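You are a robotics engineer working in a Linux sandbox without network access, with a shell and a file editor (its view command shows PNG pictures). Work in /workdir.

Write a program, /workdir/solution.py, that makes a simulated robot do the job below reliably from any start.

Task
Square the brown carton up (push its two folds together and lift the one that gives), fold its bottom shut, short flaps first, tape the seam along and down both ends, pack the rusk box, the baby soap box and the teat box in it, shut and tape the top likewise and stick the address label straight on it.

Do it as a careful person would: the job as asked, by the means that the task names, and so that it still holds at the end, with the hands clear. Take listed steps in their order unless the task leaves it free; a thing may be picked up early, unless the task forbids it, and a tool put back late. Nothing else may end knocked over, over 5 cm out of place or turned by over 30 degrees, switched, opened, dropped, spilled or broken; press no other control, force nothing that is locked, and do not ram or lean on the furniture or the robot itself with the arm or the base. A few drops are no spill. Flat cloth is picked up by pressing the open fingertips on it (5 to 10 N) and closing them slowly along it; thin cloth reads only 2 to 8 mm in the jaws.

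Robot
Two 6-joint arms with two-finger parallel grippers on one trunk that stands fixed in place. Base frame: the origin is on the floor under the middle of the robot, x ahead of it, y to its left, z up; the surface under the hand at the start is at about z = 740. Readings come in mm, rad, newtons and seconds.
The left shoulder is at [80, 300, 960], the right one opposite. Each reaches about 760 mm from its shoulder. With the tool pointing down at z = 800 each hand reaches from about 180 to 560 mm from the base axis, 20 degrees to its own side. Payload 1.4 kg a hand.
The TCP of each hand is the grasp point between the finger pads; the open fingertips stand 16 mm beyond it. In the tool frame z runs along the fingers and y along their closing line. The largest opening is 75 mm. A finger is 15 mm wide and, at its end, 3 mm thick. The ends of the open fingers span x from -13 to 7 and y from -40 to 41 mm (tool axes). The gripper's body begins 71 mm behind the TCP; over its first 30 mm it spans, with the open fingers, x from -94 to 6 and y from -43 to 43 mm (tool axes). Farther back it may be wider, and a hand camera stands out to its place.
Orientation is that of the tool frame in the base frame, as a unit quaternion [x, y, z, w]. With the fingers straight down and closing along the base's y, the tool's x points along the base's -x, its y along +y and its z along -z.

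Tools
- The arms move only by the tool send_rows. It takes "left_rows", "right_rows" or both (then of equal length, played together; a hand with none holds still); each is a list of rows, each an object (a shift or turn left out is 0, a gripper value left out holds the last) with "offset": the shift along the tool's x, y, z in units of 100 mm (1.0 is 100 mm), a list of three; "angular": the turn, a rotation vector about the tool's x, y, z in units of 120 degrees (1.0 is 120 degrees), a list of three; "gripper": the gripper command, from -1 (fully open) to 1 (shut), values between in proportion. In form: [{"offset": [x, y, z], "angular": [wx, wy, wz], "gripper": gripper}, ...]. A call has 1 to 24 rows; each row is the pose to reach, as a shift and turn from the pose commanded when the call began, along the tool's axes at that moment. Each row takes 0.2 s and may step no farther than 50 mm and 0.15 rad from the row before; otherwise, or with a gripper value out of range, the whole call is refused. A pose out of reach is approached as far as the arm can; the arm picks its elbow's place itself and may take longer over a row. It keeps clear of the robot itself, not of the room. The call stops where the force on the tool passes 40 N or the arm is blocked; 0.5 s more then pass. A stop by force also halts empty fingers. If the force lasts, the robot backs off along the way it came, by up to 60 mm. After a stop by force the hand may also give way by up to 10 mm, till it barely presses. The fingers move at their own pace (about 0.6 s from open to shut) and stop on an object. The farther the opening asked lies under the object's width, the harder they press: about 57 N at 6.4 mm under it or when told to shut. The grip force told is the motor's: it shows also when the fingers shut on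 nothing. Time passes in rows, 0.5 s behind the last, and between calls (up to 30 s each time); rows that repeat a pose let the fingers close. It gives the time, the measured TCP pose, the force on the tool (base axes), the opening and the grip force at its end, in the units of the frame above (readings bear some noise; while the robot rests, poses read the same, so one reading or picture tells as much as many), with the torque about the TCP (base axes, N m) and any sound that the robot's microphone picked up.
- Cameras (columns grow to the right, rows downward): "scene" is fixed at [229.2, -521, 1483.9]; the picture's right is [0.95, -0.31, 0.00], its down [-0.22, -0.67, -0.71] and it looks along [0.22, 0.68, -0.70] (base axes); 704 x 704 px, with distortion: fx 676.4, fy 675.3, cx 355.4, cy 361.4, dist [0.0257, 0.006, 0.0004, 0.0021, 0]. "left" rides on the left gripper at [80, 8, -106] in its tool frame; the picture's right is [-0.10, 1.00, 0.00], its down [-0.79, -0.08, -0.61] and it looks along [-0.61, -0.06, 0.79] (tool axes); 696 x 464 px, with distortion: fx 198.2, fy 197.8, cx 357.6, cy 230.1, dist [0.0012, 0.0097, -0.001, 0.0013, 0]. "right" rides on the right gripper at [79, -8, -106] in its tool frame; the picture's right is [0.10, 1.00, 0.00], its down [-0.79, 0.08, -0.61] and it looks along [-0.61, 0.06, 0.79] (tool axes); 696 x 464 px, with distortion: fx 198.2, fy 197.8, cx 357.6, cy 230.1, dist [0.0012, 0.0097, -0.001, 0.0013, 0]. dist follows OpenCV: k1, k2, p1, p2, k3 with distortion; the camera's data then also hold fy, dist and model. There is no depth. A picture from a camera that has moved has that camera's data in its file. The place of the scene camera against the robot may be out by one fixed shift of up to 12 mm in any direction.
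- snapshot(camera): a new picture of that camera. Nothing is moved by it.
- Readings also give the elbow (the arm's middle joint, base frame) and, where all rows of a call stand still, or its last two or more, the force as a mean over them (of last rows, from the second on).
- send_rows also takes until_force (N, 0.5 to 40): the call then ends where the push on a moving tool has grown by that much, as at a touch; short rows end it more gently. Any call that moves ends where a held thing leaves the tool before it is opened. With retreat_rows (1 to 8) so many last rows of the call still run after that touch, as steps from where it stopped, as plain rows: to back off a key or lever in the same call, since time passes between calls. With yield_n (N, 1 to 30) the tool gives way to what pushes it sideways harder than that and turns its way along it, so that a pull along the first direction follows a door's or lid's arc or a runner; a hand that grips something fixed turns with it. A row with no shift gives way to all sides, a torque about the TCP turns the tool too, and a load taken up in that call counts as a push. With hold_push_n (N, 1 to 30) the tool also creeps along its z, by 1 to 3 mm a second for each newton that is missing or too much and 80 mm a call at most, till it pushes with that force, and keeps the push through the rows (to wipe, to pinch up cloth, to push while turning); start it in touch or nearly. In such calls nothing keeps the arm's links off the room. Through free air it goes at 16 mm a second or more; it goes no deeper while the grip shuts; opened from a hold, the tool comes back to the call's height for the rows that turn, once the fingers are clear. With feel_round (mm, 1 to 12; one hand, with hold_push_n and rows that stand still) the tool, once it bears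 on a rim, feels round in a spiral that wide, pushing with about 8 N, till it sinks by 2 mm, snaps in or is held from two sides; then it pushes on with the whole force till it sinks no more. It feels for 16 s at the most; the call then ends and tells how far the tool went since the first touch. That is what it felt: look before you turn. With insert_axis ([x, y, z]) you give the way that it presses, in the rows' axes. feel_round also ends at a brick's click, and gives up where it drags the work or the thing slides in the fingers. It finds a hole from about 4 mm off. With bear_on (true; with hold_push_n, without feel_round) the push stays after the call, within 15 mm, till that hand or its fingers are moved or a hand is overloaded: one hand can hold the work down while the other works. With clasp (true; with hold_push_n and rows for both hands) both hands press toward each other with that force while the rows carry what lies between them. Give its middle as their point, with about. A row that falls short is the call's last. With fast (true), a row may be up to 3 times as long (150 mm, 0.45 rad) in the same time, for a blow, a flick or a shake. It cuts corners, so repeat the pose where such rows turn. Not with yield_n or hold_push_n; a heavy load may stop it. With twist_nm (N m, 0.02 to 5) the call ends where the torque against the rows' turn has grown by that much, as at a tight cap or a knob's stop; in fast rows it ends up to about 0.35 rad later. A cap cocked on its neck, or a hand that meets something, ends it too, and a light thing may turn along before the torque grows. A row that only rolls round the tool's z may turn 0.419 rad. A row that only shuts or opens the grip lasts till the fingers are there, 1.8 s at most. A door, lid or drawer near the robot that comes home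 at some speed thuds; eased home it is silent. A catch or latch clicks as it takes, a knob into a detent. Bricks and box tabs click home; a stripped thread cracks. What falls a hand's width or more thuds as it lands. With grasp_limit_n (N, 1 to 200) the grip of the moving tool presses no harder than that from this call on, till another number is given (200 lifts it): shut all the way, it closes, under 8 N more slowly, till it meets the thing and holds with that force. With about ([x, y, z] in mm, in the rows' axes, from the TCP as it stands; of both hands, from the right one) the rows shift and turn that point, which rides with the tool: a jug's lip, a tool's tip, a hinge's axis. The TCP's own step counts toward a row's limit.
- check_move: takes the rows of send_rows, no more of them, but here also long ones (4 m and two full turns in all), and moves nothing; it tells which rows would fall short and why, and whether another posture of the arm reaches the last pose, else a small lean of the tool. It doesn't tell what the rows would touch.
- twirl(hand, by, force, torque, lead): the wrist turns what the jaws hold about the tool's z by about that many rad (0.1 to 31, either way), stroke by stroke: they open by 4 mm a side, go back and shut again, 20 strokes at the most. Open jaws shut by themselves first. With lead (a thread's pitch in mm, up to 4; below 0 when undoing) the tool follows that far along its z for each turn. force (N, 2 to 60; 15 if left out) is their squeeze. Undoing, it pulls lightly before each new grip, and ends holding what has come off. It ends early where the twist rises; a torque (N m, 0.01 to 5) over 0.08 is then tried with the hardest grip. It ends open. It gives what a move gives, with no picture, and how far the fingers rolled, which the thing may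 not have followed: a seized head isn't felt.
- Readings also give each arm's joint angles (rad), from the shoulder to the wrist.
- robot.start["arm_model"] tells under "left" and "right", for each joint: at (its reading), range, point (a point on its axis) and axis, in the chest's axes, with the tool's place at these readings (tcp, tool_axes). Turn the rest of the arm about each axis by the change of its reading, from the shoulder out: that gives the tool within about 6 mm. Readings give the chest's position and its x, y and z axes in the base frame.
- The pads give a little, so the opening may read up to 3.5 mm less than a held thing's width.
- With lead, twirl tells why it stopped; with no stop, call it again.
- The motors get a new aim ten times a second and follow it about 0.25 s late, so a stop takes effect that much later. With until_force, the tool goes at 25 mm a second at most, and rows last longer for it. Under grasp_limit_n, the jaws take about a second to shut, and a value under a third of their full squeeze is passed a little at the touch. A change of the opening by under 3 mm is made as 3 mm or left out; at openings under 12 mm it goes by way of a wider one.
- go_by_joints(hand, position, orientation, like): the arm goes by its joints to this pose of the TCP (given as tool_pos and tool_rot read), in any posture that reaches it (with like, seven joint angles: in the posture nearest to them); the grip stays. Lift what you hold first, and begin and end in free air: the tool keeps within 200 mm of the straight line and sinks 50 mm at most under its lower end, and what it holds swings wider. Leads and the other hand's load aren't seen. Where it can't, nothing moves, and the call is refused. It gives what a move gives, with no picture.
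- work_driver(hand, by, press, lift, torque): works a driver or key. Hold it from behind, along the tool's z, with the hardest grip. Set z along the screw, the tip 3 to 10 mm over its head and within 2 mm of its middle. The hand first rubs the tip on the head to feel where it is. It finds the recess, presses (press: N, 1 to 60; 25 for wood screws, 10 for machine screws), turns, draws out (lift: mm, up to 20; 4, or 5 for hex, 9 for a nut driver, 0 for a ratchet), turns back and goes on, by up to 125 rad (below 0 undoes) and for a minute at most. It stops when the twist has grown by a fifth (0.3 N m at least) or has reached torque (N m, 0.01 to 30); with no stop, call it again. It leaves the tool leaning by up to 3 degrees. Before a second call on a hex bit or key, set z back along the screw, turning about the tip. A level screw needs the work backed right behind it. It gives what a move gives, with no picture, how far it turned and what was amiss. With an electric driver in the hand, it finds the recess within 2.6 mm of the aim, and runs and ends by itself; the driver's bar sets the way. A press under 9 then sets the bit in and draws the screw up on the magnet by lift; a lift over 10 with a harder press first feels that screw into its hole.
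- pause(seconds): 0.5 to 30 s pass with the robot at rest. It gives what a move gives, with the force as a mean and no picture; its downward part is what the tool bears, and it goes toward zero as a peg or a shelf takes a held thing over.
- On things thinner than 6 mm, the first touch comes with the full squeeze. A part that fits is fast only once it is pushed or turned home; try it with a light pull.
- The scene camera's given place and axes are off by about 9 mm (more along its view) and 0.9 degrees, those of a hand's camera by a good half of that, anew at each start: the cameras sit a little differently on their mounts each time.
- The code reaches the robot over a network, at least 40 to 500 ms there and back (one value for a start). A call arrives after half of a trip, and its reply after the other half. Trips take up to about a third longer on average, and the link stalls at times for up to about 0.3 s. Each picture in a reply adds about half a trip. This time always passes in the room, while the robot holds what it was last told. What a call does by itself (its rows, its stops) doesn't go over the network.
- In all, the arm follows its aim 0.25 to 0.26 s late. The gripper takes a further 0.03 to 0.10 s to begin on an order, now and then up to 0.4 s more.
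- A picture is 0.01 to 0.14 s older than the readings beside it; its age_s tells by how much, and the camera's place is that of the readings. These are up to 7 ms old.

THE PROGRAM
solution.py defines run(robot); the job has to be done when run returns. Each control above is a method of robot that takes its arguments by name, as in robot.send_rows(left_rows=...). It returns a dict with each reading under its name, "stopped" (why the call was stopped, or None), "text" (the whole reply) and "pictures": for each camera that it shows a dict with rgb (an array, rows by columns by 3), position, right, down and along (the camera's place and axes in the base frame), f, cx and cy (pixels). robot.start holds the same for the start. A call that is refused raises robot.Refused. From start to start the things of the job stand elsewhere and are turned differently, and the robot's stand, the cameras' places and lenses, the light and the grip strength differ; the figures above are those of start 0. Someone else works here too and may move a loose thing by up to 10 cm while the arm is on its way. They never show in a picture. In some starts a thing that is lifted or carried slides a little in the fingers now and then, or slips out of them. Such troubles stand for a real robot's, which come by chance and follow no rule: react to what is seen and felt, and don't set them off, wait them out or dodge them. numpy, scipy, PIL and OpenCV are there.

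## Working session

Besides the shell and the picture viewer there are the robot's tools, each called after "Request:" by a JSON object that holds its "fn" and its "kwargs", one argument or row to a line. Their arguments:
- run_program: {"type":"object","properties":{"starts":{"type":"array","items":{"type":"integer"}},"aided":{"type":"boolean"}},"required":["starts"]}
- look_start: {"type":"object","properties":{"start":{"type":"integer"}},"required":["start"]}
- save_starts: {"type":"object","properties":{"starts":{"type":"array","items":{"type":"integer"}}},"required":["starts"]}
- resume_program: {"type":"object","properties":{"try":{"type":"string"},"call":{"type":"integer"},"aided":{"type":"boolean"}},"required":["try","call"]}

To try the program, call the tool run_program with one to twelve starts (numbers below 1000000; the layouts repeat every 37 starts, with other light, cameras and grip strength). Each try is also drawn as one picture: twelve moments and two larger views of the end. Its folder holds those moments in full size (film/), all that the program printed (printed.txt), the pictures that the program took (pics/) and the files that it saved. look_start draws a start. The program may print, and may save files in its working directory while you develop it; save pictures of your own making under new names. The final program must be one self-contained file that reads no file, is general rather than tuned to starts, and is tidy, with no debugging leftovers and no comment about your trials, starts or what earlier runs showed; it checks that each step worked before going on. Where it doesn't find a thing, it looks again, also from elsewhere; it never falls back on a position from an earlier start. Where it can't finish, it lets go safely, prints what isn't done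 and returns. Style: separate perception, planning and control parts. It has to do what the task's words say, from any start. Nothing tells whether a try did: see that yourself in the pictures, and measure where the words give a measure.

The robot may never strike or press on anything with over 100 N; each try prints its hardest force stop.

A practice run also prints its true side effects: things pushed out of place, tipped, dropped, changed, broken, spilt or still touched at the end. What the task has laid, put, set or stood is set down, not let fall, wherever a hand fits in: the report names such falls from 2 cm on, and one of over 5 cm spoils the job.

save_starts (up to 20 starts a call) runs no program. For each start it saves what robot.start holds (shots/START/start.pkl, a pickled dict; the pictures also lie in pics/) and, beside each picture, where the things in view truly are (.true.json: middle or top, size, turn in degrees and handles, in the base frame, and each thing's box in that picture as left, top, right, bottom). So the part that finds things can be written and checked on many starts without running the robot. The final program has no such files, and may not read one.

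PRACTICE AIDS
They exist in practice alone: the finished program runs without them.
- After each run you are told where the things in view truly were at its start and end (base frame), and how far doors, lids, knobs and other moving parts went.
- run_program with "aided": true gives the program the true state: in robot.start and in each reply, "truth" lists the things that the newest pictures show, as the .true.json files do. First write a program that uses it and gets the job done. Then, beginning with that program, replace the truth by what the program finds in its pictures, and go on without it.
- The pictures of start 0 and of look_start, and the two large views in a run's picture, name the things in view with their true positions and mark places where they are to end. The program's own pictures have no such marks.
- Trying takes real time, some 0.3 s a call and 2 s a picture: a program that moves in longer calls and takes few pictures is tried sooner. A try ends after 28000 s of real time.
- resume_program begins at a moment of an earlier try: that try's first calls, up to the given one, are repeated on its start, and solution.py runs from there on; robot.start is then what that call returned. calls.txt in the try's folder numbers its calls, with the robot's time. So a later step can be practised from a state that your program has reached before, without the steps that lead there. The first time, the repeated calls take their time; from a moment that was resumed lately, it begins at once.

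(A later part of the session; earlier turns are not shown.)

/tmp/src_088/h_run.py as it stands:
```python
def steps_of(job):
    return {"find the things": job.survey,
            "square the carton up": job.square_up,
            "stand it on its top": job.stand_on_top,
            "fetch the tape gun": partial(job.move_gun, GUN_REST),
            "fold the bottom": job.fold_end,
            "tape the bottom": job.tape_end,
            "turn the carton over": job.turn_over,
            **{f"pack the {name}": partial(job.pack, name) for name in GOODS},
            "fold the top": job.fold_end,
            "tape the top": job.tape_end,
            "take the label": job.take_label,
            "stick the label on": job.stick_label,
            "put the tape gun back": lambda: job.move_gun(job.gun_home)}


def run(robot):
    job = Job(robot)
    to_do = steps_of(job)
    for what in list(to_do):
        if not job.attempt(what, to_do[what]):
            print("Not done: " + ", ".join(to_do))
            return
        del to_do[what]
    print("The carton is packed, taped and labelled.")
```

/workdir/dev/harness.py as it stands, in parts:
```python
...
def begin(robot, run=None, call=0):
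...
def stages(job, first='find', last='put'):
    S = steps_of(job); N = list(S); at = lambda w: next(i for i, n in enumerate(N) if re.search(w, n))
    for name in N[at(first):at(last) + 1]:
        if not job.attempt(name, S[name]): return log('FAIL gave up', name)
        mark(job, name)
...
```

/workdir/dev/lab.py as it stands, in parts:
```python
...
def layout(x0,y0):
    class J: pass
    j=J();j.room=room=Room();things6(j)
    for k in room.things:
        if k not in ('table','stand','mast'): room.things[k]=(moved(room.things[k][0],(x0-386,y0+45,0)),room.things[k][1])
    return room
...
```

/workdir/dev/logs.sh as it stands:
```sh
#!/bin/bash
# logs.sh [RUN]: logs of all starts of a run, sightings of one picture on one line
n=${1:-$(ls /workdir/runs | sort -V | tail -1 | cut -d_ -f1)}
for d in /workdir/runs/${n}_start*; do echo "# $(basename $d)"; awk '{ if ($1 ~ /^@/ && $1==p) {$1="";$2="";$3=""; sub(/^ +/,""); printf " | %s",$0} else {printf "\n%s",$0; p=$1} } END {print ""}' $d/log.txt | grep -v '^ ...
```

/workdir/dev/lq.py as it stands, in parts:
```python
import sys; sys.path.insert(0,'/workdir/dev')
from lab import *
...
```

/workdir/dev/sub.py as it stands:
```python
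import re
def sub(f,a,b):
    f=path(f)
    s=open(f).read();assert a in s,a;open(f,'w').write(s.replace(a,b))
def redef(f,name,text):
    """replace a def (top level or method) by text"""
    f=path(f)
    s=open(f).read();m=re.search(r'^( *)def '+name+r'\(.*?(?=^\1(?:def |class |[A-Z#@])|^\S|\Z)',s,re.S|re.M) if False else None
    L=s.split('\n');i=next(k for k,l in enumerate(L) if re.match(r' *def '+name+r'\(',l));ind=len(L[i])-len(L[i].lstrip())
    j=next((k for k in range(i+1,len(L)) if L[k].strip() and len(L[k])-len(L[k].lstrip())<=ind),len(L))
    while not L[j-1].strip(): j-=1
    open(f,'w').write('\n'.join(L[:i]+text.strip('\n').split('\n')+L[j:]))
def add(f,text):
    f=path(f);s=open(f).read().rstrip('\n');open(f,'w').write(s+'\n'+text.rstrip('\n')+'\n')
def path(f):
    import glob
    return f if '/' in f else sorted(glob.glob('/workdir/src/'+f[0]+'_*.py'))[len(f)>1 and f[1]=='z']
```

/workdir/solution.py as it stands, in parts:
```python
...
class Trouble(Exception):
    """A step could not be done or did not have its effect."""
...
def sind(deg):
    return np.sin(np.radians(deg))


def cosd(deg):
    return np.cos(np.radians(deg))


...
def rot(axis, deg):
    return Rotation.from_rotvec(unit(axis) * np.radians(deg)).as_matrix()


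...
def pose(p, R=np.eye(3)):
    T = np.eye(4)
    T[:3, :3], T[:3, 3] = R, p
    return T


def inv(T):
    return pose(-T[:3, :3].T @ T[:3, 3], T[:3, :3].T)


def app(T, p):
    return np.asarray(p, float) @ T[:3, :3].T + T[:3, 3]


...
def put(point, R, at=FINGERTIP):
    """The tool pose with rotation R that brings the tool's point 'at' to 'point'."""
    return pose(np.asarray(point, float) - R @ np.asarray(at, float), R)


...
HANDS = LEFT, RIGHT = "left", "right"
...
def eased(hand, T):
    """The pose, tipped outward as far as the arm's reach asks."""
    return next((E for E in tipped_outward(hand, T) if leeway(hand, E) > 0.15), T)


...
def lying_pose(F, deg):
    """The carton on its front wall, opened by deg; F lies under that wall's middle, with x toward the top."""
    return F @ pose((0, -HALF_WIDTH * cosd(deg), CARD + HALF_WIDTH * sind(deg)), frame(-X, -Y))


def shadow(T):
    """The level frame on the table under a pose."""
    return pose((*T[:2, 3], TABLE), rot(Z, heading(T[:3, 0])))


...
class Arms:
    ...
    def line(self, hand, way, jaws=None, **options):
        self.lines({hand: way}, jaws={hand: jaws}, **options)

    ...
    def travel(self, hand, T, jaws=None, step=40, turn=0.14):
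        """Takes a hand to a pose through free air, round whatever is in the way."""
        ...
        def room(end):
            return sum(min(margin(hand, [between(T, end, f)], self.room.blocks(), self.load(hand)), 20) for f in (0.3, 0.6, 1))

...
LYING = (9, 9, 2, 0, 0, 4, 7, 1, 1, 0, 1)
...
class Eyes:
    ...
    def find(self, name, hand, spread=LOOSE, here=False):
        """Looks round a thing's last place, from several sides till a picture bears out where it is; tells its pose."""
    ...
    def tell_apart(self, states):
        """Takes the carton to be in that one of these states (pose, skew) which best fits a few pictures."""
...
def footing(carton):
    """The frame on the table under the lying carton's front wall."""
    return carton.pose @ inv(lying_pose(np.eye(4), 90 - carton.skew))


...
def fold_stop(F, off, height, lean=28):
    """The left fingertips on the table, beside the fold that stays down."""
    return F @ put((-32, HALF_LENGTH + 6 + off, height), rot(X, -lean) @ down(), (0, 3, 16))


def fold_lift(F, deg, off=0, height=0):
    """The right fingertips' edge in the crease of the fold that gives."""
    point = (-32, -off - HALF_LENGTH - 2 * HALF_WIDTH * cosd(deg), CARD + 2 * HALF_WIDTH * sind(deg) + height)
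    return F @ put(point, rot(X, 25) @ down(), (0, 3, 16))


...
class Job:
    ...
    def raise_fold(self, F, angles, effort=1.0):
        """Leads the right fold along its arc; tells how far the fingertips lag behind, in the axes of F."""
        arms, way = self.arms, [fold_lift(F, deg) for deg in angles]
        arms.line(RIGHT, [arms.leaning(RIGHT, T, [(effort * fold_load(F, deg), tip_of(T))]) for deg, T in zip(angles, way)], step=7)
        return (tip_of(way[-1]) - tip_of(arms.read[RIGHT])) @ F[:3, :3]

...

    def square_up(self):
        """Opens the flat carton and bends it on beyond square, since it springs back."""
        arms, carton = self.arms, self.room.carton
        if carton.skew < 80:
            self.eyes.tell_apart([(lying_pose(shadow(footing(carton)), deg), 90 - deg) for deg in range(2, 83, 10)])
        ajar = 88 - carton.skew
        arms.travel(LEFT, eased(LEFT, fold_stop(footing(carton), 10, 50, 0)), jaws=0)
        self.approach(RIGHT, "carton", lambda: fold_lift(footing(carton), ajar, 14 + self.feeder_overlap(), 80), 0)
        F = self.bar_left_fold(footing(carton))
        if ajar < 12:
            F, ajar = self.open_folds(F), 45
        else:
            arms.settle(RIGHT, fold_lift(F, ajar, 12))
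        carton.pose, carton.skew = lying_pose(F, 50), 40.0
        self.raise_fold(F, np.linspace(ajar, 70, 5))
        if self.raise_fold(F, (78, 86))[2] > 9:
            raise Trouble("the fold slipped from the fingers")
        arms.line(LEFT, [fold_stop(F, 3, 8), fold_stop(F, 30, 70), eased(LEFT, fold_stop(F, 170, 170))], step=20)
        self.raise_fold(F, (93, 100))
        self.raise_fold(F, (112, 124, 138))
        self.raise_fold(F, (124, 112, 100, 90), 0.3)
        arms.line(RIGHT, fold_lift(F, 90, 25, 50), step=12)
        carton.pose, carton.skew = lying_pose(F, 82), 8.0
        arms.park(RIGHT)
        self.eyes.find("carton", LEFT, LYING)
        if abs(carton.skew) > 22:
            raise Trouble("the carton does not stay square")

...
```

```bash
cd /workdir && sed -n 1,125p src/f_zlayout.py; cat src/h_run.py
```

```text
# ---------------------------------------- planning: where the work is done

def best_on_grid(middle, margins, enough, shifts, turns):
    """The place round a middle one that leaves most room, up to enough; margins(place) yields distances to spare."""
    def cost(change):
        return np.linalg.norm(change * (1, 1, 1, 3, 3, 3)) / 30

    best, place = -np.inf, middle
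    for change in sorted(np.array([(x, y, 0, 0, 0, turn) for x in shifts for y in shifts for turn in turns]), key=cost):
        least, T = enough, nudged(middle, change)
        if least - cost(change) <= best:
            break
        for spare in margins(T):
            least = min(least, spare)
            if least - cost(change) <= best:
                break
        else:
            best, place = least - cost(change), T
    return place


def best_place(handiest, margins, enough=12, turns=range(-45, 46, 5)):
    rough = best_on_grid(handiest, margins, enough, range(-150, 151, 15), turns)
    layout_note(best_on_grid(rough, margins, enough, range(-12, 13, 4), (0,)), margins)
    return best_on_grid(rough, margins, enough, range(-12, 13, 4), (0,))


def best_touch(hand, touches, way, blocks, enough=np.inf):
    """Of the ways to touch the carton, the first that leaves the arm enough room, or most, while the carton goes this way."""
    return max(touches, key=lambda T: min(margin(hand, [C @ T for C in way], blocks, opening=0), enough))


def bulk(C):
    """The space that the standing carton takes."""
    return block(raised(shadow(C), 125), (2 * END, 2 * (HALF_WIDTH + CARD), 250))


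def shut_block(C):
    return block(C, (2 * END, 2 * (HALF_WIDTH + CARD), 2 * TOP))


def opening_space(F):
    """The space that the flat carton needs to be opened."""
    return block(F @ pose((0, -65, 80)), (2 * (HALF_HEIGHT + FLAP), 400, 160))


class Layout:
    """The places for the stages of the job, each as near to where the arms work best as this room allows."""

    def __init__(self, room):
        self.room, self.gun_found = room, room.things["gun"][0]
        self.fixed = {name: b for name, b in room.things.items() if name not in (*GOODS, "gun", "table")}
        self.fixed["label"] = block(room.things["label"][0], (*SIZES["label"][:2], 20))
        self.flat = footing(room.carton)
        if not self.can_open(self.flat):
            self.flat = best_place(pose((400, -45, TABLE)), self.opening_margins, 16)
        self.packing = best_place(carton_pose((360, -42), 185, False), self.packing_margins)
        self.bottom = best_place(carton_pose((435, -45), 138, True), self.turning_margins)
        self.standing = best_place(self.bottom, self.standing_margins)
        self.top = best_place(carton_pose((465, -72), 138, False), self.closing_margins)
        self.reserved = {"standing": bulk(self.standing), "bottom": bulk(self.bottom), "packing": bulk(self.packing)}
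        self.gun_rest = best_place(pose((400, -440, self.gun_found[2, 3]), rot(Z, -95)), self.gun_margins, 20)
        self.gun_home = best_place(self.gun_found, self.home_margins, 18)

    def on_table(self, T, length, width):
        """How far a rectangle lies inside the table's front edge."""
        return app(inv(self.fixed["label"][0]) @ T, rectangle(0, length, width))[:, 0].min() - TABLE_EDGE

    def can_open(self, F):
        return distance(opening_space(F), {"stand": self.fixed["stand"]}) > 12 and abs(heading(F[:3, 0])) < 25

    def opening_margins(self, F):
        C = lying_pose(F, 90)
        yield self.on_table(F, 64, 220)
        yield distance(opening_space(F), self.fixed)
        yield margin(RIGHT, [fold_lift(F, 0, 40), fold_lift(F, 90), fold_lift(F, 138)], self.fixed)
        yield margin(LEFT, [fold_stop(F, 3, 0), backed(roof_hook(C, 0), 45), roof_hook(C, TIPPED)], self.fixed)

    def packing_margins(self, C):
        yield self.on_table(C, 70, 70)
        yield distance(bulk(C), self.fixed)

    def standing_margins(self, C):
        yield distance(bulk(C), self.fixed) - 12
        yield margin(LEFT, [backed(roof_pinch(C), 45), near_short_pinch(C, -4)], self.fixed)
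        way = way_onto_top(lying_pose(self.flat, 90), C)
        yield margin(LEFT, [*map(roof_pinch, way[2:])], self.fixed) + 6
        swept = dict(enumerate(panel for stage in way for panel in Carton(stage, True).panels()))
        yield from (distance(self.fixed[name], swept) for name in ("feeder", "label"))

    def closing_margins(self, C):
        yield self.on_table(C, 170, 110)
        yield distance(bulk(C), self.fixed) - 12
        rollers = [(seam_path(s)[0], seam_nose(s)) for s in (-128, -40, 105, TAPE_END)] + [TAPE_STANDOFF, *TAPE_CUT]
        yield margin(RIGHT, [gun_at(C, *roller) @ GUN_WORK_GRIP for roller in rollers], self.fixed, load_balls("gun", GUN_WORK_GRIP))
        left_arm = arm_balls(LEFT, joints(LEFT, side_hold(C)), hand_balls(0))[0][0]
        yield cdist([app(gun_at(C, *roller), GUN_BUTT) for roller in rollers], left_arm).min() - 62
        pinches = [long_pinch(C, "far long", HANDED_OVER), long_pinch(C, "near long", 80)]
        yield margin(LEFT, [*pinches, backed(pinches[0], 36), near_short_pinch(C, -10), near_short_push(C, 163), side_hold(C)], self.fixed)
        yield margin(RIGHT, [far_short_pinch(C, 10), far_short_fork(C, 90), far_long_press(C, 45, 45)], self.fixed)

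    def way_to_packing(self, C):
        """The carton goes there low, unless it has to pass over the feeder."""
        free = min(distance(bulk(between(C, self.packing, f)), self.fixed) for f in (0.15, 0.3, 0.5)) > 15
        return way_onto_wall(self.packing, C, 20 if free else 90)

    def turning_margins(self, C):
        yield from self.closing_margins(C)
        way = [C @ pose(-20 * Y), *self.way_to_packing(C)]
        yield max(margin(RIGHT, [stage @ T for stage in way], self.fixed) for T in wall_touches(C, -10 * Z, -Y))

    def labelling_margins(self, C):
        L, S, shut = self.fixed["label"][0], C @ LABEL_SPOT, shut_block(C)
        yield self.on_table(C, 170, 110)
        yield distance(shut, self.fixed) + 15
        yield margin(LEFT, [label_pinch(L), backed(label_pinch(L), 50), *peeling_way(L)], {"carton": shut}, opening=46)
        yield margin(LEFT, [label_hold(S, 100), label_hold(S, 9), backed(label_hold(S, 9), 90)], self.fixed)
        yield margin(RIGHT, [label_dab(S @ pose(-50 * Y), 100, 60), label_dab(S, -45)], self.fixed)

    def gun_margins(self, G):
        yield self.on_table(G, *SIZES["gun"][:2])
        yield distance(block(G, SIZES["gun"]), {**self.fixed, **self.reserved, "top": bulk(self.top)})
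        yield margin(RIGHT, [raised(G @ grip, height) for grip in (GUN_CARRY_GRIP, GUN_WORK_GRIP) for height in (0, 80)], self.fixed)

    def room_by_stand(self, T):
def steps_of(job):
    return {"find the things": job.survey,
            "make room": job.make_room,
            "square the carton up": job.square_up,
            "stand it on its top": job.stand_on_top,
            "fetch the tape gun": lambda: job.move_gun(job.layout.gun_rest),
            "fold the bottom": job.fold_end,
            "tape the bottom": job.tape_end,
            "turn the carton over": job.turn_over,
            **{f"pack the {name}": partial(job.pack, name) for name in GOODS},
            "fold the top": job.fold_end,
            "tape the top": job.tape_end,
            "take the label": job.take_label,
            "stick the label on": job.stick_label,
            "put the tape gun back": lambda: job.move_gun(job.layout.gun_home)}


def run(robot):
    job = Job(robot)
    to_do = steps_of(job)
    for what in list(to_do):
        if not job.attempt(what, to_do[what]):
            print("Not done: " + ", ".join(to_do))
            return
        del to_do[what]
    print("The carton is packed, taped and labelled.")
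```

```bash
cd /workdir && python3 - <<'EOF'
import glob,re
import numpy as np
R=[]
for f in glob.glob('runs/*/log.txt'):
    n=int(f.split('/')[1].split('_')[0])
    if n<70 or n>118: continue
    s=open(f).read()
    m=re.search(r'\] 86 +Re\[(.*?)\].*\n\[\d+\] 100 +Re\[(.*?)\].*\n\[\d+\] 138 +Re\[(.*?)\]',s)
    if m: R.append([eval(g)[2] for g in m.groups()])
R=np.array(R);print(len(R),R.min(0),R.max(0),(R[:,1]-R[:,0]).min(),(R[:,1]-R[:,0]).max(), R.mean(0))
EOF
grep -E "^==|\] (86|100|138|90) " runs/117_start934567/log.txt | head -12; sed -n 58,76p runs/117_start934567/who.txt; ls runs/117_start934567 | head -20
```

```text
75 [-16 -12  -9] [ 6  5 10] -2 4 [ 3.17333333  2.68       -0.2       ]
place turn [435,-45] 138 [39,118,28,36,17,48,30]
place stan [435,-45] 138 [118,18,66,45,53]
== find the things: call 42 t 128
== make room: call 42 t 128
[173] 86  Re[-3,7,3]F[3,-17] w89 t1 [7,-2,12] -90.0
[179] 100  Re[-3,8,3]F[-2,-11] w104 t0 [7,-2,11] -90.0
[183] 138  Re[-2,-16,-2]F[5,-12] w135 t0 [7,2,11] -90.0
[188] 90  Re[2,-2,-6]F[0,1] w85 t0 [8,13,11] -91.0
[190] 90  Re[0,-25,49]F[0,1] w81 t0 [8,13,11] -91.0
== square the carton up: call 68 t 196
== stand it on its top: call 80 t 228
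== fetch the tape gun: call 98 t 260
58 168 send_rows raise_fold:1752 open_folds:1769 
59 171 send_rows raise_fold:1752 square_up:1856 
60 173 send_rows raise_fold:1752 square_up:1857 
61 177 send_rows square_up:1859 attempt:1741 
62 179 send_rows raise_fold:1752 square_up:1860 
63 183 send_rows raise_fold:1752 square_up:1861 
64 188 send_rows raise_fold:1752 square_up:1862 
65 190 send_rows square_up:1863 attempt:1741 
66 192 send_rows square_up:1866 attempt:1741 
67 196 send_rows square_up:1867 attempt:1741 
68 196 snapshot square_up:1867 attempt:1741 
69 203 send_rows approach:1672 reach_for:1682 
70 206 send_rows approach:1672 reach_for:1682 
71 206 snapshot approach:1673 reach_for:1682 
72 209 send_rows approach:1674 reach_for:1682 
73 211 send_rows reach_for:1684 stand_on_top:1878 
74 211 snapshot reach_for:1685 stand_on_top:1878 
75 215 send_rows stand_on_top:1880 attempt:1741 
76 217 send_rows shut_on:1692 stand_on_top:1881 
calls.txt
carried.pkl
carried.png
far_long.pkl
far_long.png
far_short.pkl
far_short.png
film
film.png
held.pkl
held.png
log.txt
near_long.pkl
near_long.png
near_short.pkl
near_short.png
pics
printed.txt
rusk.pkl
rusk.png
```

```bash
cd /workdir && python3 - <<'EOF'
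import sys; sys.path.insert(0,'/workdir/dev')
from sub import *
sub('f','''def fold_lift(F, deg, off=0, height=0):''','''def wall_nudge(F, deg, off, height=0):
    """The left fingertips at the wall that rises from that fold, higher than the boxes."""
    return fold_stop(F @ pose(32 * X), off - 60 * cosd(deg) / sind(deg), 60 + height)


def fold_lift(F, deg, off=0, height=0):''')
sub('g','''    def square_up(self):''','''    def push_back(self):
        """Pushes a half-open carton that has slid to the left back to where there is room for a hand beside it."""
        arms, carton = self.arms, self.room.carton
        F, deg = footing(carton), 90 - carton.skew
        way = app(inv(self.layout.flat), F[:3, 3])[1] + 10
        if deg > 28 and way > 15:
            arms.travel(LEFT, eased(LEFT, wall_nudge(F, deg, 25, 40)), jaws=0)
            arms.line(LEFT, [wall_nudge(F, deg, 20), wall_nudge(F, deg, -way), wall_nudge(F, deg, 25 - way, 40)], step=7)
            carton.pose = lying_pose(F @ pose(-way * Y), deg)
            self.eyes.find("carton", LEFT, LYING)

    def square_up(self):''')
sub('g',''' for deg in range(2, 83, 10)])
''',''' for deg in range(2, 83, 10)])
            self.push_back()
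''')
sub('g','''        if self.raise_fold(F, (78, 86))[2] > 9:
            raise Trouble("the fold slipped from the fingers")
''','''        sunk = self.raise_fold(F, (78, 86))[2]
        if sunk > 9:
            raise Trouble("the fold slipped from the fingers")
''')
sub('g','''        self.raise_fold(F, (93, 100))
        self.raise_fold(F, (112, 124, 138))
''','''        if self.raise_fold(F, (93, 100, 108))[2] > sunk + 7:
            raise Trouble("the carton slid from under the fingers")
        self.raise_fold(F, (112, 124, 138))
''')
EOF
cat > trial.py <<'EOF'
def trial(robot):
    job = begin(robot, '117_start934567', 67); a = job.arms
    a.command, a.aim, a.adrift = dict(a.reading), dict(a.read), set(HANDS)
    stages(job, "square", "stand")
EOF
for f in src/[a-h]_*.py dev/harness.py trial.py; do cat $f; echo; echo; done > solution.py; python3 -m py_compile solution.py; ls runs/117_start934567/st | head -3
```

```text
0.pkl
1.pkl
10.pkl
```

Request:
{"fn": "resume_program", "kwargs": {
  "try": "116_start934567",
  "call": 70,
  "aided": true
}}

```text
start 934567: the program ran to its end; ended at 469 s after 79 calls; force stops 0; side effects: none; picture: runs/128_start934567/film.png
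truly, at the start (base frame, mm): brown carton middle [486.0, -45.0, 742.0], turned -90.0 degrees; rusk box middle [374.0, 173.0, 760.0], turned -95.0 degrees; brown carton inside top [441.0, -45.0, 818.0], turned -90.0 degrees; baby soap box middle [491.0, 170.0, 756.0], turned -90.0 degrees; teat box middle [464.0, 338.0, 760.0], turned -71.0 degrees; address label middle [620.0, 190.0, 815.0], turned -90.0 degrees; brown carton front bottom flap middle [397.0, -45.0, 742.0], turned to 0.0 degrees (shut 90.0, open 0.0); brown carton left bottom flap middle [401.0, -10.0, 748.0], turned to 0.0 degrees (shut 90.0, open 0.0); brown carton back bottom flap middle [397.0, -195.0, 751.0], turned to 0.0 degrees (shut 90.0, open 0.0); brown carton right bottom flap middle [401.0, -230.0, 744.0], turned to -0.0 degrees (shut 90.0, open 0.0); brown carton left wall middle [486.0, -10.0, 748.0], turned to 2.0 degrees (shut 90.0, open 0.0); brown carton back wall middle [486.0, -195.0, 751.0], turned to 178.0 degrees (shut 90.0, open 0.0); brown carton right wall middle [486.0, -230.0, 744.0], turned to 2.0 degrees (shut 90.0, open 0.0); brown carton left top flap middle [571.0, -10.0, 748.0], turned to 0.0 degrees (shut 90.0, open 0.0); brown carton front top flap middle [575.0, -45.0, 742.0], turned to 0.0 degrees (shut 90.0, open 0.0); brown carton back top flap middle [575.0, -195.0, 751.0], turned to 0.0 degrees (shut 90.0, open 0.0)
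truly, at the end (base frame, mm): brown carton middle [365.0, -78.0, 866.0], turned -42.0 degrees; rusk box middle [371.0, 208.0, 760.0], turned -89.0 degrees; brown carton inside top [417.0, -21.0, 911.0], turned -42.0 degrees; teat box middle [464.0, 338.0, 760.0], turned -71.0 degrees; address label middle [620.0, 190.0, 815.0], turned -90.0 degrees; brown carton back bottom flap middle [488.0, 13.0, 955.0], turned to 1.4 degrees (shut 90.0, open 0.0); brown carton left bottom flap middle [345.0, 43.0, 951.0], turned to 1.3 degrees (shut 90.0, open 0.0); brown carton back wall middle [488.0, 14.0, 866.0], turned to 101.6 degrees (shut 90.0, open 0.0); brown carton right bottom flap middle [510.0, -107.0, 951.0], turned to -0.0 degrees (shut 90.0, open 0.0); brown carton front bottom flap middle [365.0, -78.0, 955.0], turned to 0.0 degrees (shut 90.0, open 0.0); brown carton left wall middle [344.0, 43.0, 866.0], turned to 78.4 degrees (shut 90.0, open 0.0); brown carton right wall middle [510.0, -107.0, 866.0], turned to 78.4 degrees (shut 90.0, open 0.0); brown carton back top flap middle [488.0, 14.0, 778.0], turned to 0.0 degrees (shut 90.0, open 0.0); blue tape gun middle [518.0, -481.0, 769.0], turned 14.0 degrees; brown carton right top flap middle [510.0, -107.0, 782.0], turned to -0.0 degrees (shut 90.0, open 0.0); brown carton front top flap middle [366.0, -77.0, 778.0], turned to 1.1 degrees (shut 90.0, open 0.0)
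truly, parts that move: brown carton front bottom flap turns from 90 (shut) to 0 (open) degrees: 0 at the start, 0 to 0 on the way, 0 at the end; brown carton left bottom flap turns from 90 (shut) to 0 (open) degrees: 0 at the start, 0 to 1.5 on the way, 1.3 at the end; brown carton back bottom flap turns from 90 (shut) to 0 (open) degrees: 0 at the start, -1.4 to 1.4 on the way, 1.4 at the end; brown carton right bottom flap turns from 90 (shut) to 0 (open) degrees: -0 at the start, -0 to -0 on the way, -0 at the end; brown carton left wall turns from 90 (shut) to 0 (open) degrees: 2 at the start, 2 to 134.7 on the way, 78.4 at the end; brown carton back wall turns from 90 (shut) to 0 (open) degrees: 178 at the start, 45.3 to 178 on the way, 101.6 at the end; brown carton right wall turns from 90 (shut) to 0 (open) degrees: 2 at the start, 2 to 134.7 on the way, 78.4 at the end; brown carton left top flap turns from 90 (shut) to 0 (open) degrees: 0 at the start, 0 to 1.5 on the way, 1.3 at the end
Trying to square the carton up: the carton is not to be seen
```

```bash
cd /workdir && dev/logs.sh; cp dev/final_v3.py solution.py
```

```text
# 128_start934567
regain left False [ 0.1  0.3 -0.1  0.   0.   0. ]
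apart [48, 59, 45, 54, 75, 77, 72, 56, 52]
@78 square_up l cart [14,39,14,21,5,9] [-2,-1,1]~1 [41,0,0,0,0]
@80 square_up l cart [37,37,11,14,3,7] [-2,0,1]~3 [42,0,0,0,-1]
@85 push_back l cart [16,18,10,16,12,7] NO [42,0,0,0,-1]
@87 push_back l cart [12,18,14,16,8,3] NO [42,0,0,0,-1]
@89 push_back l cart [15,21,14,22,9,17] NO [42,0,0,0,-1]
@91 push_back l cart [18,21,20,24,18,7] [-4,0,20]~7 [53,0,0,0,-1]
@93 push_back l cart [16,16,16,17,14,10] NO [53,0,0,0,-1]
TROUBLE @93 the carton is not to be seen square_up:1863 push_back:1856 find:1133
regain right False [-0.   0.3 -0.1  0.   0.1 -0.1]
apart [41, 60, 78, 87, 83, 66, 57, 54, 60]
@107 square_up l cart [20,21,16,15,17,15] [-4,-1,0]~1 [57,0,0,0,0]
@112 push_back l cart [33,32,32,18,19,17] [-3,-3,3]~1 [62,0,0,0,-1]
@115 square_up r cart [34,34,19,24,32,15] [-3,-2,3]~2 [62,0,0,0,-1]
table 738.4394550783754
[395] 0 L[0,0,2]F[0,-2] Re[-1,0,151]F[0,1] w29 tNone  None
[410] 70.0 L[-1,2,-2]F[-7,-10] Re[2,9,-3]F[0,1] w70 tNone  None
[412] 86  Re[1,-1,-6]F[2,-10] w83 tNone  None
[419] 108  Re[1,1,-2]F[-1,-8] w106 tNone  None
[423] 138  Re[-3,-14,-9]F[1,-3] w135 tNone  None
[428] 90  Re[2,-2,-6]F[0,2] w81 tNone  None
[430] 90  Re[-2,-25,48]F[-1,2] w79 tNone  None
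@134 square_up l cart [24,25,11,15,6,12] [-4,-4,1]~2 [10,1,0,0,-1]
== square the carton up: call 134 t 435
@137 stand_on_top l cart [44,43,19,14] [-2,0,0]~1 [10,1,-1,0,-1]
@140 glance stand_on_top l cart [46,41,44,12] [0,-1] [-2,0,0]~1
[466] down Le[0,1,3]F[1,-1,-3] lw=78 d[-1,3,0] 0.0deg t90
[469] stood lw=78 d[-1,3,0] 0.0deg t90
== stand it on its top: call 146 t 469
Trying to square the carton up: the carton is not to be seen
```

```bash
cd /workdir && python3 - <<'EOF'
import sys; sys.path.insert(0,'/workdir/dev')
from sub import *
sub('g','''    def push_back(self):''','''    def find_ajar(self):
        """Finds the lying carton, however far it is open."""
        F = shadow(footing(self.room.carton))
        self.eyes.tell_apart([(lying_pose(F, deg), 90 - deg) for deg in range(2, 83, 10)])

    def push_back(self):''')
sub('g','''            carton.pose = lying_pose(F @ pose(-way * Y), deg)
            self.eyes.find("carton", LEFT, LYING)
''','''            carton.pose = lying_pose(F @ pose(-way * Y), deg)
            self.find_ajar()
''')
sub('g','''            self.eyes.tell_apart([(lying_pose(shadow(footing(carton)), deg), 90 - deg) for deg in range(2, 83, 10)])
''','''            self.find_ajar()
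''')
sub('g','''[1] + 10
        if deg > 28 and way > 15:''','''[1] + 20
        if deg > 28 and way > 28:''')
EOF
cat > trial.py <<'EOF'
def trial(robot):
    global fold_lift
    job = begin(robot, '117_start934567', 42); plain = fold_lift
    def bad(F, deg, off=0, height=0):
        T = plain(F, deg, off, height)
        if deg in (93, 100) and not job.is_retry and not off:
            T = put(app(T, (0, 3, 16)), rot(X, 35) @ T[:3, :3], (0, 3, 16))
        return T
    fold_lift = bad
    stages(job, "square", "stand")
EOF
for f in src/[a-h]_*.py dev/harness.py trial.py; do cat $f; echo; echo; done > solution.py; python3 -m py_compile solution.py
```

```text
(no output)
```

Request:
{"fn": "resume_program", "kwargs": {
  "try": "117_start934567",
  "call": 42,
  "aided": true
}}

```text
start 934567: the program ran to its end; ended at 414 s after 86 calls; force stops 0; side effects: none; picture: runs/129_start934567/film.png
truly, at the start (base frame, mm): brown carton middle [486.0, -45.0, 742.0], turned -90.0 degrees; rusk box middle [374.0, 173.0, 760.0], turned -95.0 degrees; brown carton inside top [441.0, -45.0, 818.0], turned -90.0 degrees; baby soap box middle [491.0, 170.0, 756.0], turned -90.0 degrees; teat box middle [464.0, 338.0, 760.0], turned -71.0 degrees; address label middle [620.0, 190.0, 815.0], turned -90.0 degrees; brown carton front bottom flap middle [397.0, -45.0, 742.0], turned to 0.0 degrees (shut 90.0, open 0.0); brown carton left bottom flap middle [401.0, -10.0, 748.0], turned to 0.0 degrees (shut 90.0, open 0.0); brown carton back bottom flap middle [397.0, -195.0, 751.0], turned to 0.0 degrees (shut 90.0, open 0.0); brown carton right bottom flap middle [401.0, -230.0, 744.0], turned to -0.0 degrees (shut 90.0, open 0.0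); brown carton left wall middle [486.0, -10.0, 748.0], turned to 2.0 degrees (shut 90.0, open 0.0); brown carton back wall middle [486.0, -195.0, 751.0], turned to 178.0 degrees (shut 90.0, open 0.0); brown carton right wall middle [486.0, -230.0, 744.0], turned to 2.0 degrees (shut 90.0, open 0.0); brown carton left top flap middle [571.0, -10.0, 748.0], turned to 0.0 degrees (shut 90.0, open 0.0); brown carton front top flap middle [575.0, -45.0, 742.0], turned to 0.0 degrees (shut 90.0, open 0.0); brown carton back top flap middle [575.0, -195.0, 751.0], turned to 0.0 degrees (shut 90.0, open 0.0)
truly, at the end (base frame, mm): brown carton middle [361.0, -74.0, 866.0], turned -42.0 degrees; rusk box middle [374.0, 176.0, 760.0], turned -94.0 degrees; brown carton inside top [413.0, -17.0, 911.0], turned -42.0 degrees; teat box middle [464.0, 338.0, 760.0], turned -71.0 degrees; address label middle [620.0, 190.0, 815.0], turned -90.0 degrees; brown carton back bottom flap middle [486.0, 14.0, 955.0], turned to 1.4 degrees (shut 90.0, open 0.0); brown carton left bottom flap middle [342.0, 46.0, 951.0], turned to 0.9 degrees (shut 90.0, open 0.0); brown carton back wall middle [487.0, 15.0, 866.0], turned to 102.8 degrees (shut 90.0, open 0.0); brown carton right bottom flap middle [506.0, -105.0, 951.0], turned to -0.0 degrees (shut 90.0, open 0.0); brown carton front bottom flap middle [362.0, -73.0, 955.0], turned to 1.3 degrees (shut 90.0, open 0.0); brown carton left wall middle [342.0, 46.0, 866.0], turned to 77.2 degrees (shut 90.0, open 0.0); brown carton right wall middle [507.0, -105.0, 866.0], turned to 77.2 degrees (shut 90.0, open 0.0); brown carton back top flap middle [487.0, 15.0, 778.0], turned to -0.4 degrees (shut 90.0, open 0.0); blue tape gun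 middle [518.0, -481.0, 769.0], turned 14.0 degrees; brown carton right top flap middle [506.0, -105.0, 782.0], turned to -0.0 degrees (shut 90.0, open 0.0); brown carton front top flap middle [362.0, -73.0, 778.0], turned to 1.3 degrees (shut 90.0, open 0.0)
truly, parts that move: brown carton front bottom flap turns from 90 (shut) to 0 (open) degrees: 0 at the start, 0 to 2.1 on the way, 1.3 at the end; brown carton left bottom flap turns from 90 (shut) to 0 (open) degrees: 0 at the start, 0 to 0.9 on the way, 0.9 at the end; brown carton back bottom flap turns from 90 (shut) to 0 (open) degrees: 0 at the start, -1.4 to 1.8 on the way, 1.4 at the end; brown carton right bottom flap turns from 90 (shut) to 0 (open) degrees: -0 at the start, -0 to -0 on the way, -0 at the end; brown carton left wall turns from 90 (shut) to 0 (open) degrees: 2 at the start, 2 to 134.3 on the way, 77.2 at the end; brown carton back wall turns from 90 (shut) to 0 (open) degrees: 178 at the start, 45.7 to 178 on the way, 102.8 at the end; brown carton right wall turns from 90 (shut) to 0 (open) degrees: 2 at the start, 2 to 134.3 on the way, 77.2 at the end; brown carton left top flap turns from 90 (shut) to 0 (open) degrees: 0 at the start, 0 to 2.9 on the way, 1.3 at the end
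Trying to square the carton up: the carton slid from under the fingers
```

```bash
cd /workdir && dev/logs.sh; cp dev/final_v3.py solution.py
```

```text
# 129_start934567
@45 square_up r cart [38,37,21,11,36,14,24,7,12,14] [-4,-1,0]~1 [88,0,0,0,0]
table 737.5174808089673
[146] 0 L[0,0,2]F[-1,-2] Re[-1,-18,82]F[0,0] w2 t0 [5,4,4] -89.0
table 735.3173194140958
[161] 2 L[-1,2,7]F[-8,-10] Re[-4,16,9]F[12,-2] w3 t0 [6,9,12] -90.0
[164] 20 L[-1,-6,7]F[-8,-11] Re[-5,7,3]F[13,0] w18 t0 [5,1,12] -90.0
[166] 36 L[-1,-6,7]F[-8,-11] Re[-5,4,2]F[11,-1] w34 t0 [6,1,12] -90.0
[169] 70.0 L[-1,-6,7]F[-8,-11] Re[-4,-1,3]F[9,-12] w68 t0 [6,0,12] -90.0
[171] 86  Re[-4,7,4]F[3,-18] w89 t1 [6,-1,13] -90.0
[179] 108  Re[3,-12,-13]F[1,-1] w80 t1 [9,53,13] -93.0
TROUBLE @62 the carton slid from under the fingers square_up:1884
apart [49, 47, 49, 57, 85, 89, 81, 50, 57]
@76 find_ajar l cart [8,16,27,17,5,6] [-3,0,3]~1 [43,0,0,0,-1]
@79 find_ajar l cart [37,37,16,14,9,7] [-2,0,2]~2 [45,0,0,0,-1]
apart [38, 52, 69, 82, 81, 63, 46, 49, 47]
@92 find_ajar l cart [14,32,18,17,22] [-3,-2,0]~2 [58,0,0,0,-1]
@94 find_ajar l cart [41,41,15,18,22,12] [-1,-1,0]~1 [58,0,0,0,-1]
@97 square_up r cart [40,41,16,29,27] [-4,1,0]~1 [58,0,0,0,-1]
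table 737.7449082882061
[340] 0 L[0,0,2]F[-1,-1] Re[-1,3,157]F[0,0] w33 t0 [6,2,4] -91.0
[354] 70.0 L[-2,2,-3]F[-7,-10] Re[2,10,-3]F[0,1] w70 t0 [7,8,2] -91.0
[356] 86  Re[2,-1,-6]F[2,-10] w83 t0 [8,7,3] -91.0
[363] 108  Re[1,1,-1]F[-1,-9] w105 t0 [8,8,2] -91.0
[367] 138  Re[-7,-15,-8]F[2,-4] w134 t2 [7,5,4] -92.0
[372] 90  Re[2,-1,-6]F[0,2] w80 t0 [9,26,2] -93.0
[374] 90  Re[-1,-25,49]F[0,2] w78 t0 [9,26,2] -93.0
@116 square_up l cart [24,17,22,26,21,6] [-2,-2,1]~3 [11,1,0,0,-2]
== square the carton up: call 116 t 379
@119 stand_on_top l cart [39,39,23,18] [-2,-1,0]~1 [12,1,0,0,-1]
@122 glance stand_on_top l cart [46,44,14] [1,1] [-2,-1,0]~1
[410] down Le[1,1,4]F[1,-1,-3] d[-20,5,0] 0.0deg t90
[413] stood d[-20,4,-1] 0.0deg t90
== stand it on its top: call 128 t 413
Trying to square the carton up: the carton slid from under the fingers
```

```bash
cd /workdir && python3 dev/final.py && cp solution.py dev/final_v4.py && diff dev/final_v3.py solution.py; python3 - <<'EOF'
import os,collections,random
used={int(d.split('start')[1]) for d in os.listdir('/workdir/runs') if 'start' in d}
c=collections.Counter({k:0 for k in range(37)})
for d in os.listdir('/workdir/runs'):
    if d.split('_')[0] in ('102','103','112','113','116'): c[int(d.split('start')[1])%37]+=1
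print(sorted(c.items(),key=lambda x:x[1]))
random.seed(5)
order=sorted(range(37),key=lambda k:(c[k],random.random()))
S=[k+37*random.randrange(3000,27000) for k in order]
assert not set(S)&used
print(S)
EOF
```

```text
unused: []
2301 lines; longest 141
1241a1242,1246
> def wall_nudge(F, deg, off, height=0):
>     """The left fingertips at the wall that rises from that fold, higher than the boxes."""
>     return fold_stop(F @ pose(32 * X), off - 60 * cosd(deg) / sind(deg), 60 + height)
> 
> 
1823a1829,1844
>     def find_ajar(self):
>         """Finds the lying carton, however far it is open."""
>         F = shadow(footing(self.room.carton))
>         self.eyes.tell_apart([(lying_pose(F, deg), 90 - deg) for deg in range(2, 83, 10)])
> 
>     def push_back(self):
>         """Pushes a half-open carton that has slid to the left back to where there is room for a hand beside it."""
>         arms, carton = self.arms, self.room.carton
>         F, deg = footing(carton), 90 - carton.skew
>         way = app(inv(self.layout.flat), F[:3, 3])[1] + 20
>         if deg > 28 and way > 28:
>             arms.travel(LEFT, eased(LEFT, wall_nudge(F, deg, 25, 40)), jaws=0)
>             arms.line(LEFT, [wall_nudge(F, deg, 20), wall_nudge(F, deg, -way), wall_nudge(F, deg, 25 - way, 40)], step=7)
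>             carton.pose = lying_pose(F @ pose(-way * Y), deg)
>             self.find_ajar()
> 
1828c1849,1850
<             self.eyes.tell_apart([(lying_pose(shadow(footing(carton)), deg), 90 - deg) for deg in range(2, 83, 10)])
---
>             self.find_ajar()
>             self.push_back()
1839c1861,1862
<         if self.raise_fold(F, (78, 86))[2] > 9:
---
>         sunk = self.raise_fold(F, (78, 86))[2]
>         if sunk > 9:
1842c1865,1866
<         self.raise_fold(F, (93, 100))
---
>         if self.raise_fold(F, (93, 100, 108))[2] > sunk + 7:
>             raise Trouble("the carton slid from under the fingers")
[(0, 1), (2, 1), (3, 1), (4, 1), (5, 1), (6, 1), (7, 1), (8, 1), (9, 1), (10, 1), (11, 1), (12, 1), (14, 1), (17, 1), (19, 1), (22, 1), (23, 1), (24, 1), (25, 1), (27, 1), (28, 1), (29, 1), (30, 1), (31, 1), (32, 1), (35, 1), (36, 1), (1, 2), (13, 2), (16, 2), (18, 2), (20, 2), (26, 2), (34, 2), (15, 3), (21, 4), (33, 4)]
[948316, 349698, 575634, 473253, 137158, 548923, 614044, 312223, 287670, 430835, 189970, 513352, 476362, 842194, 821631, 115105, 833577, 932920, 969015, 520691, 191062, 486782, 541847, 482078, 693864, 955348, 493869, 335024, 694432, 683921, 965348, 324561, 180080, 421598, 138728, 544624, 601172]
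```

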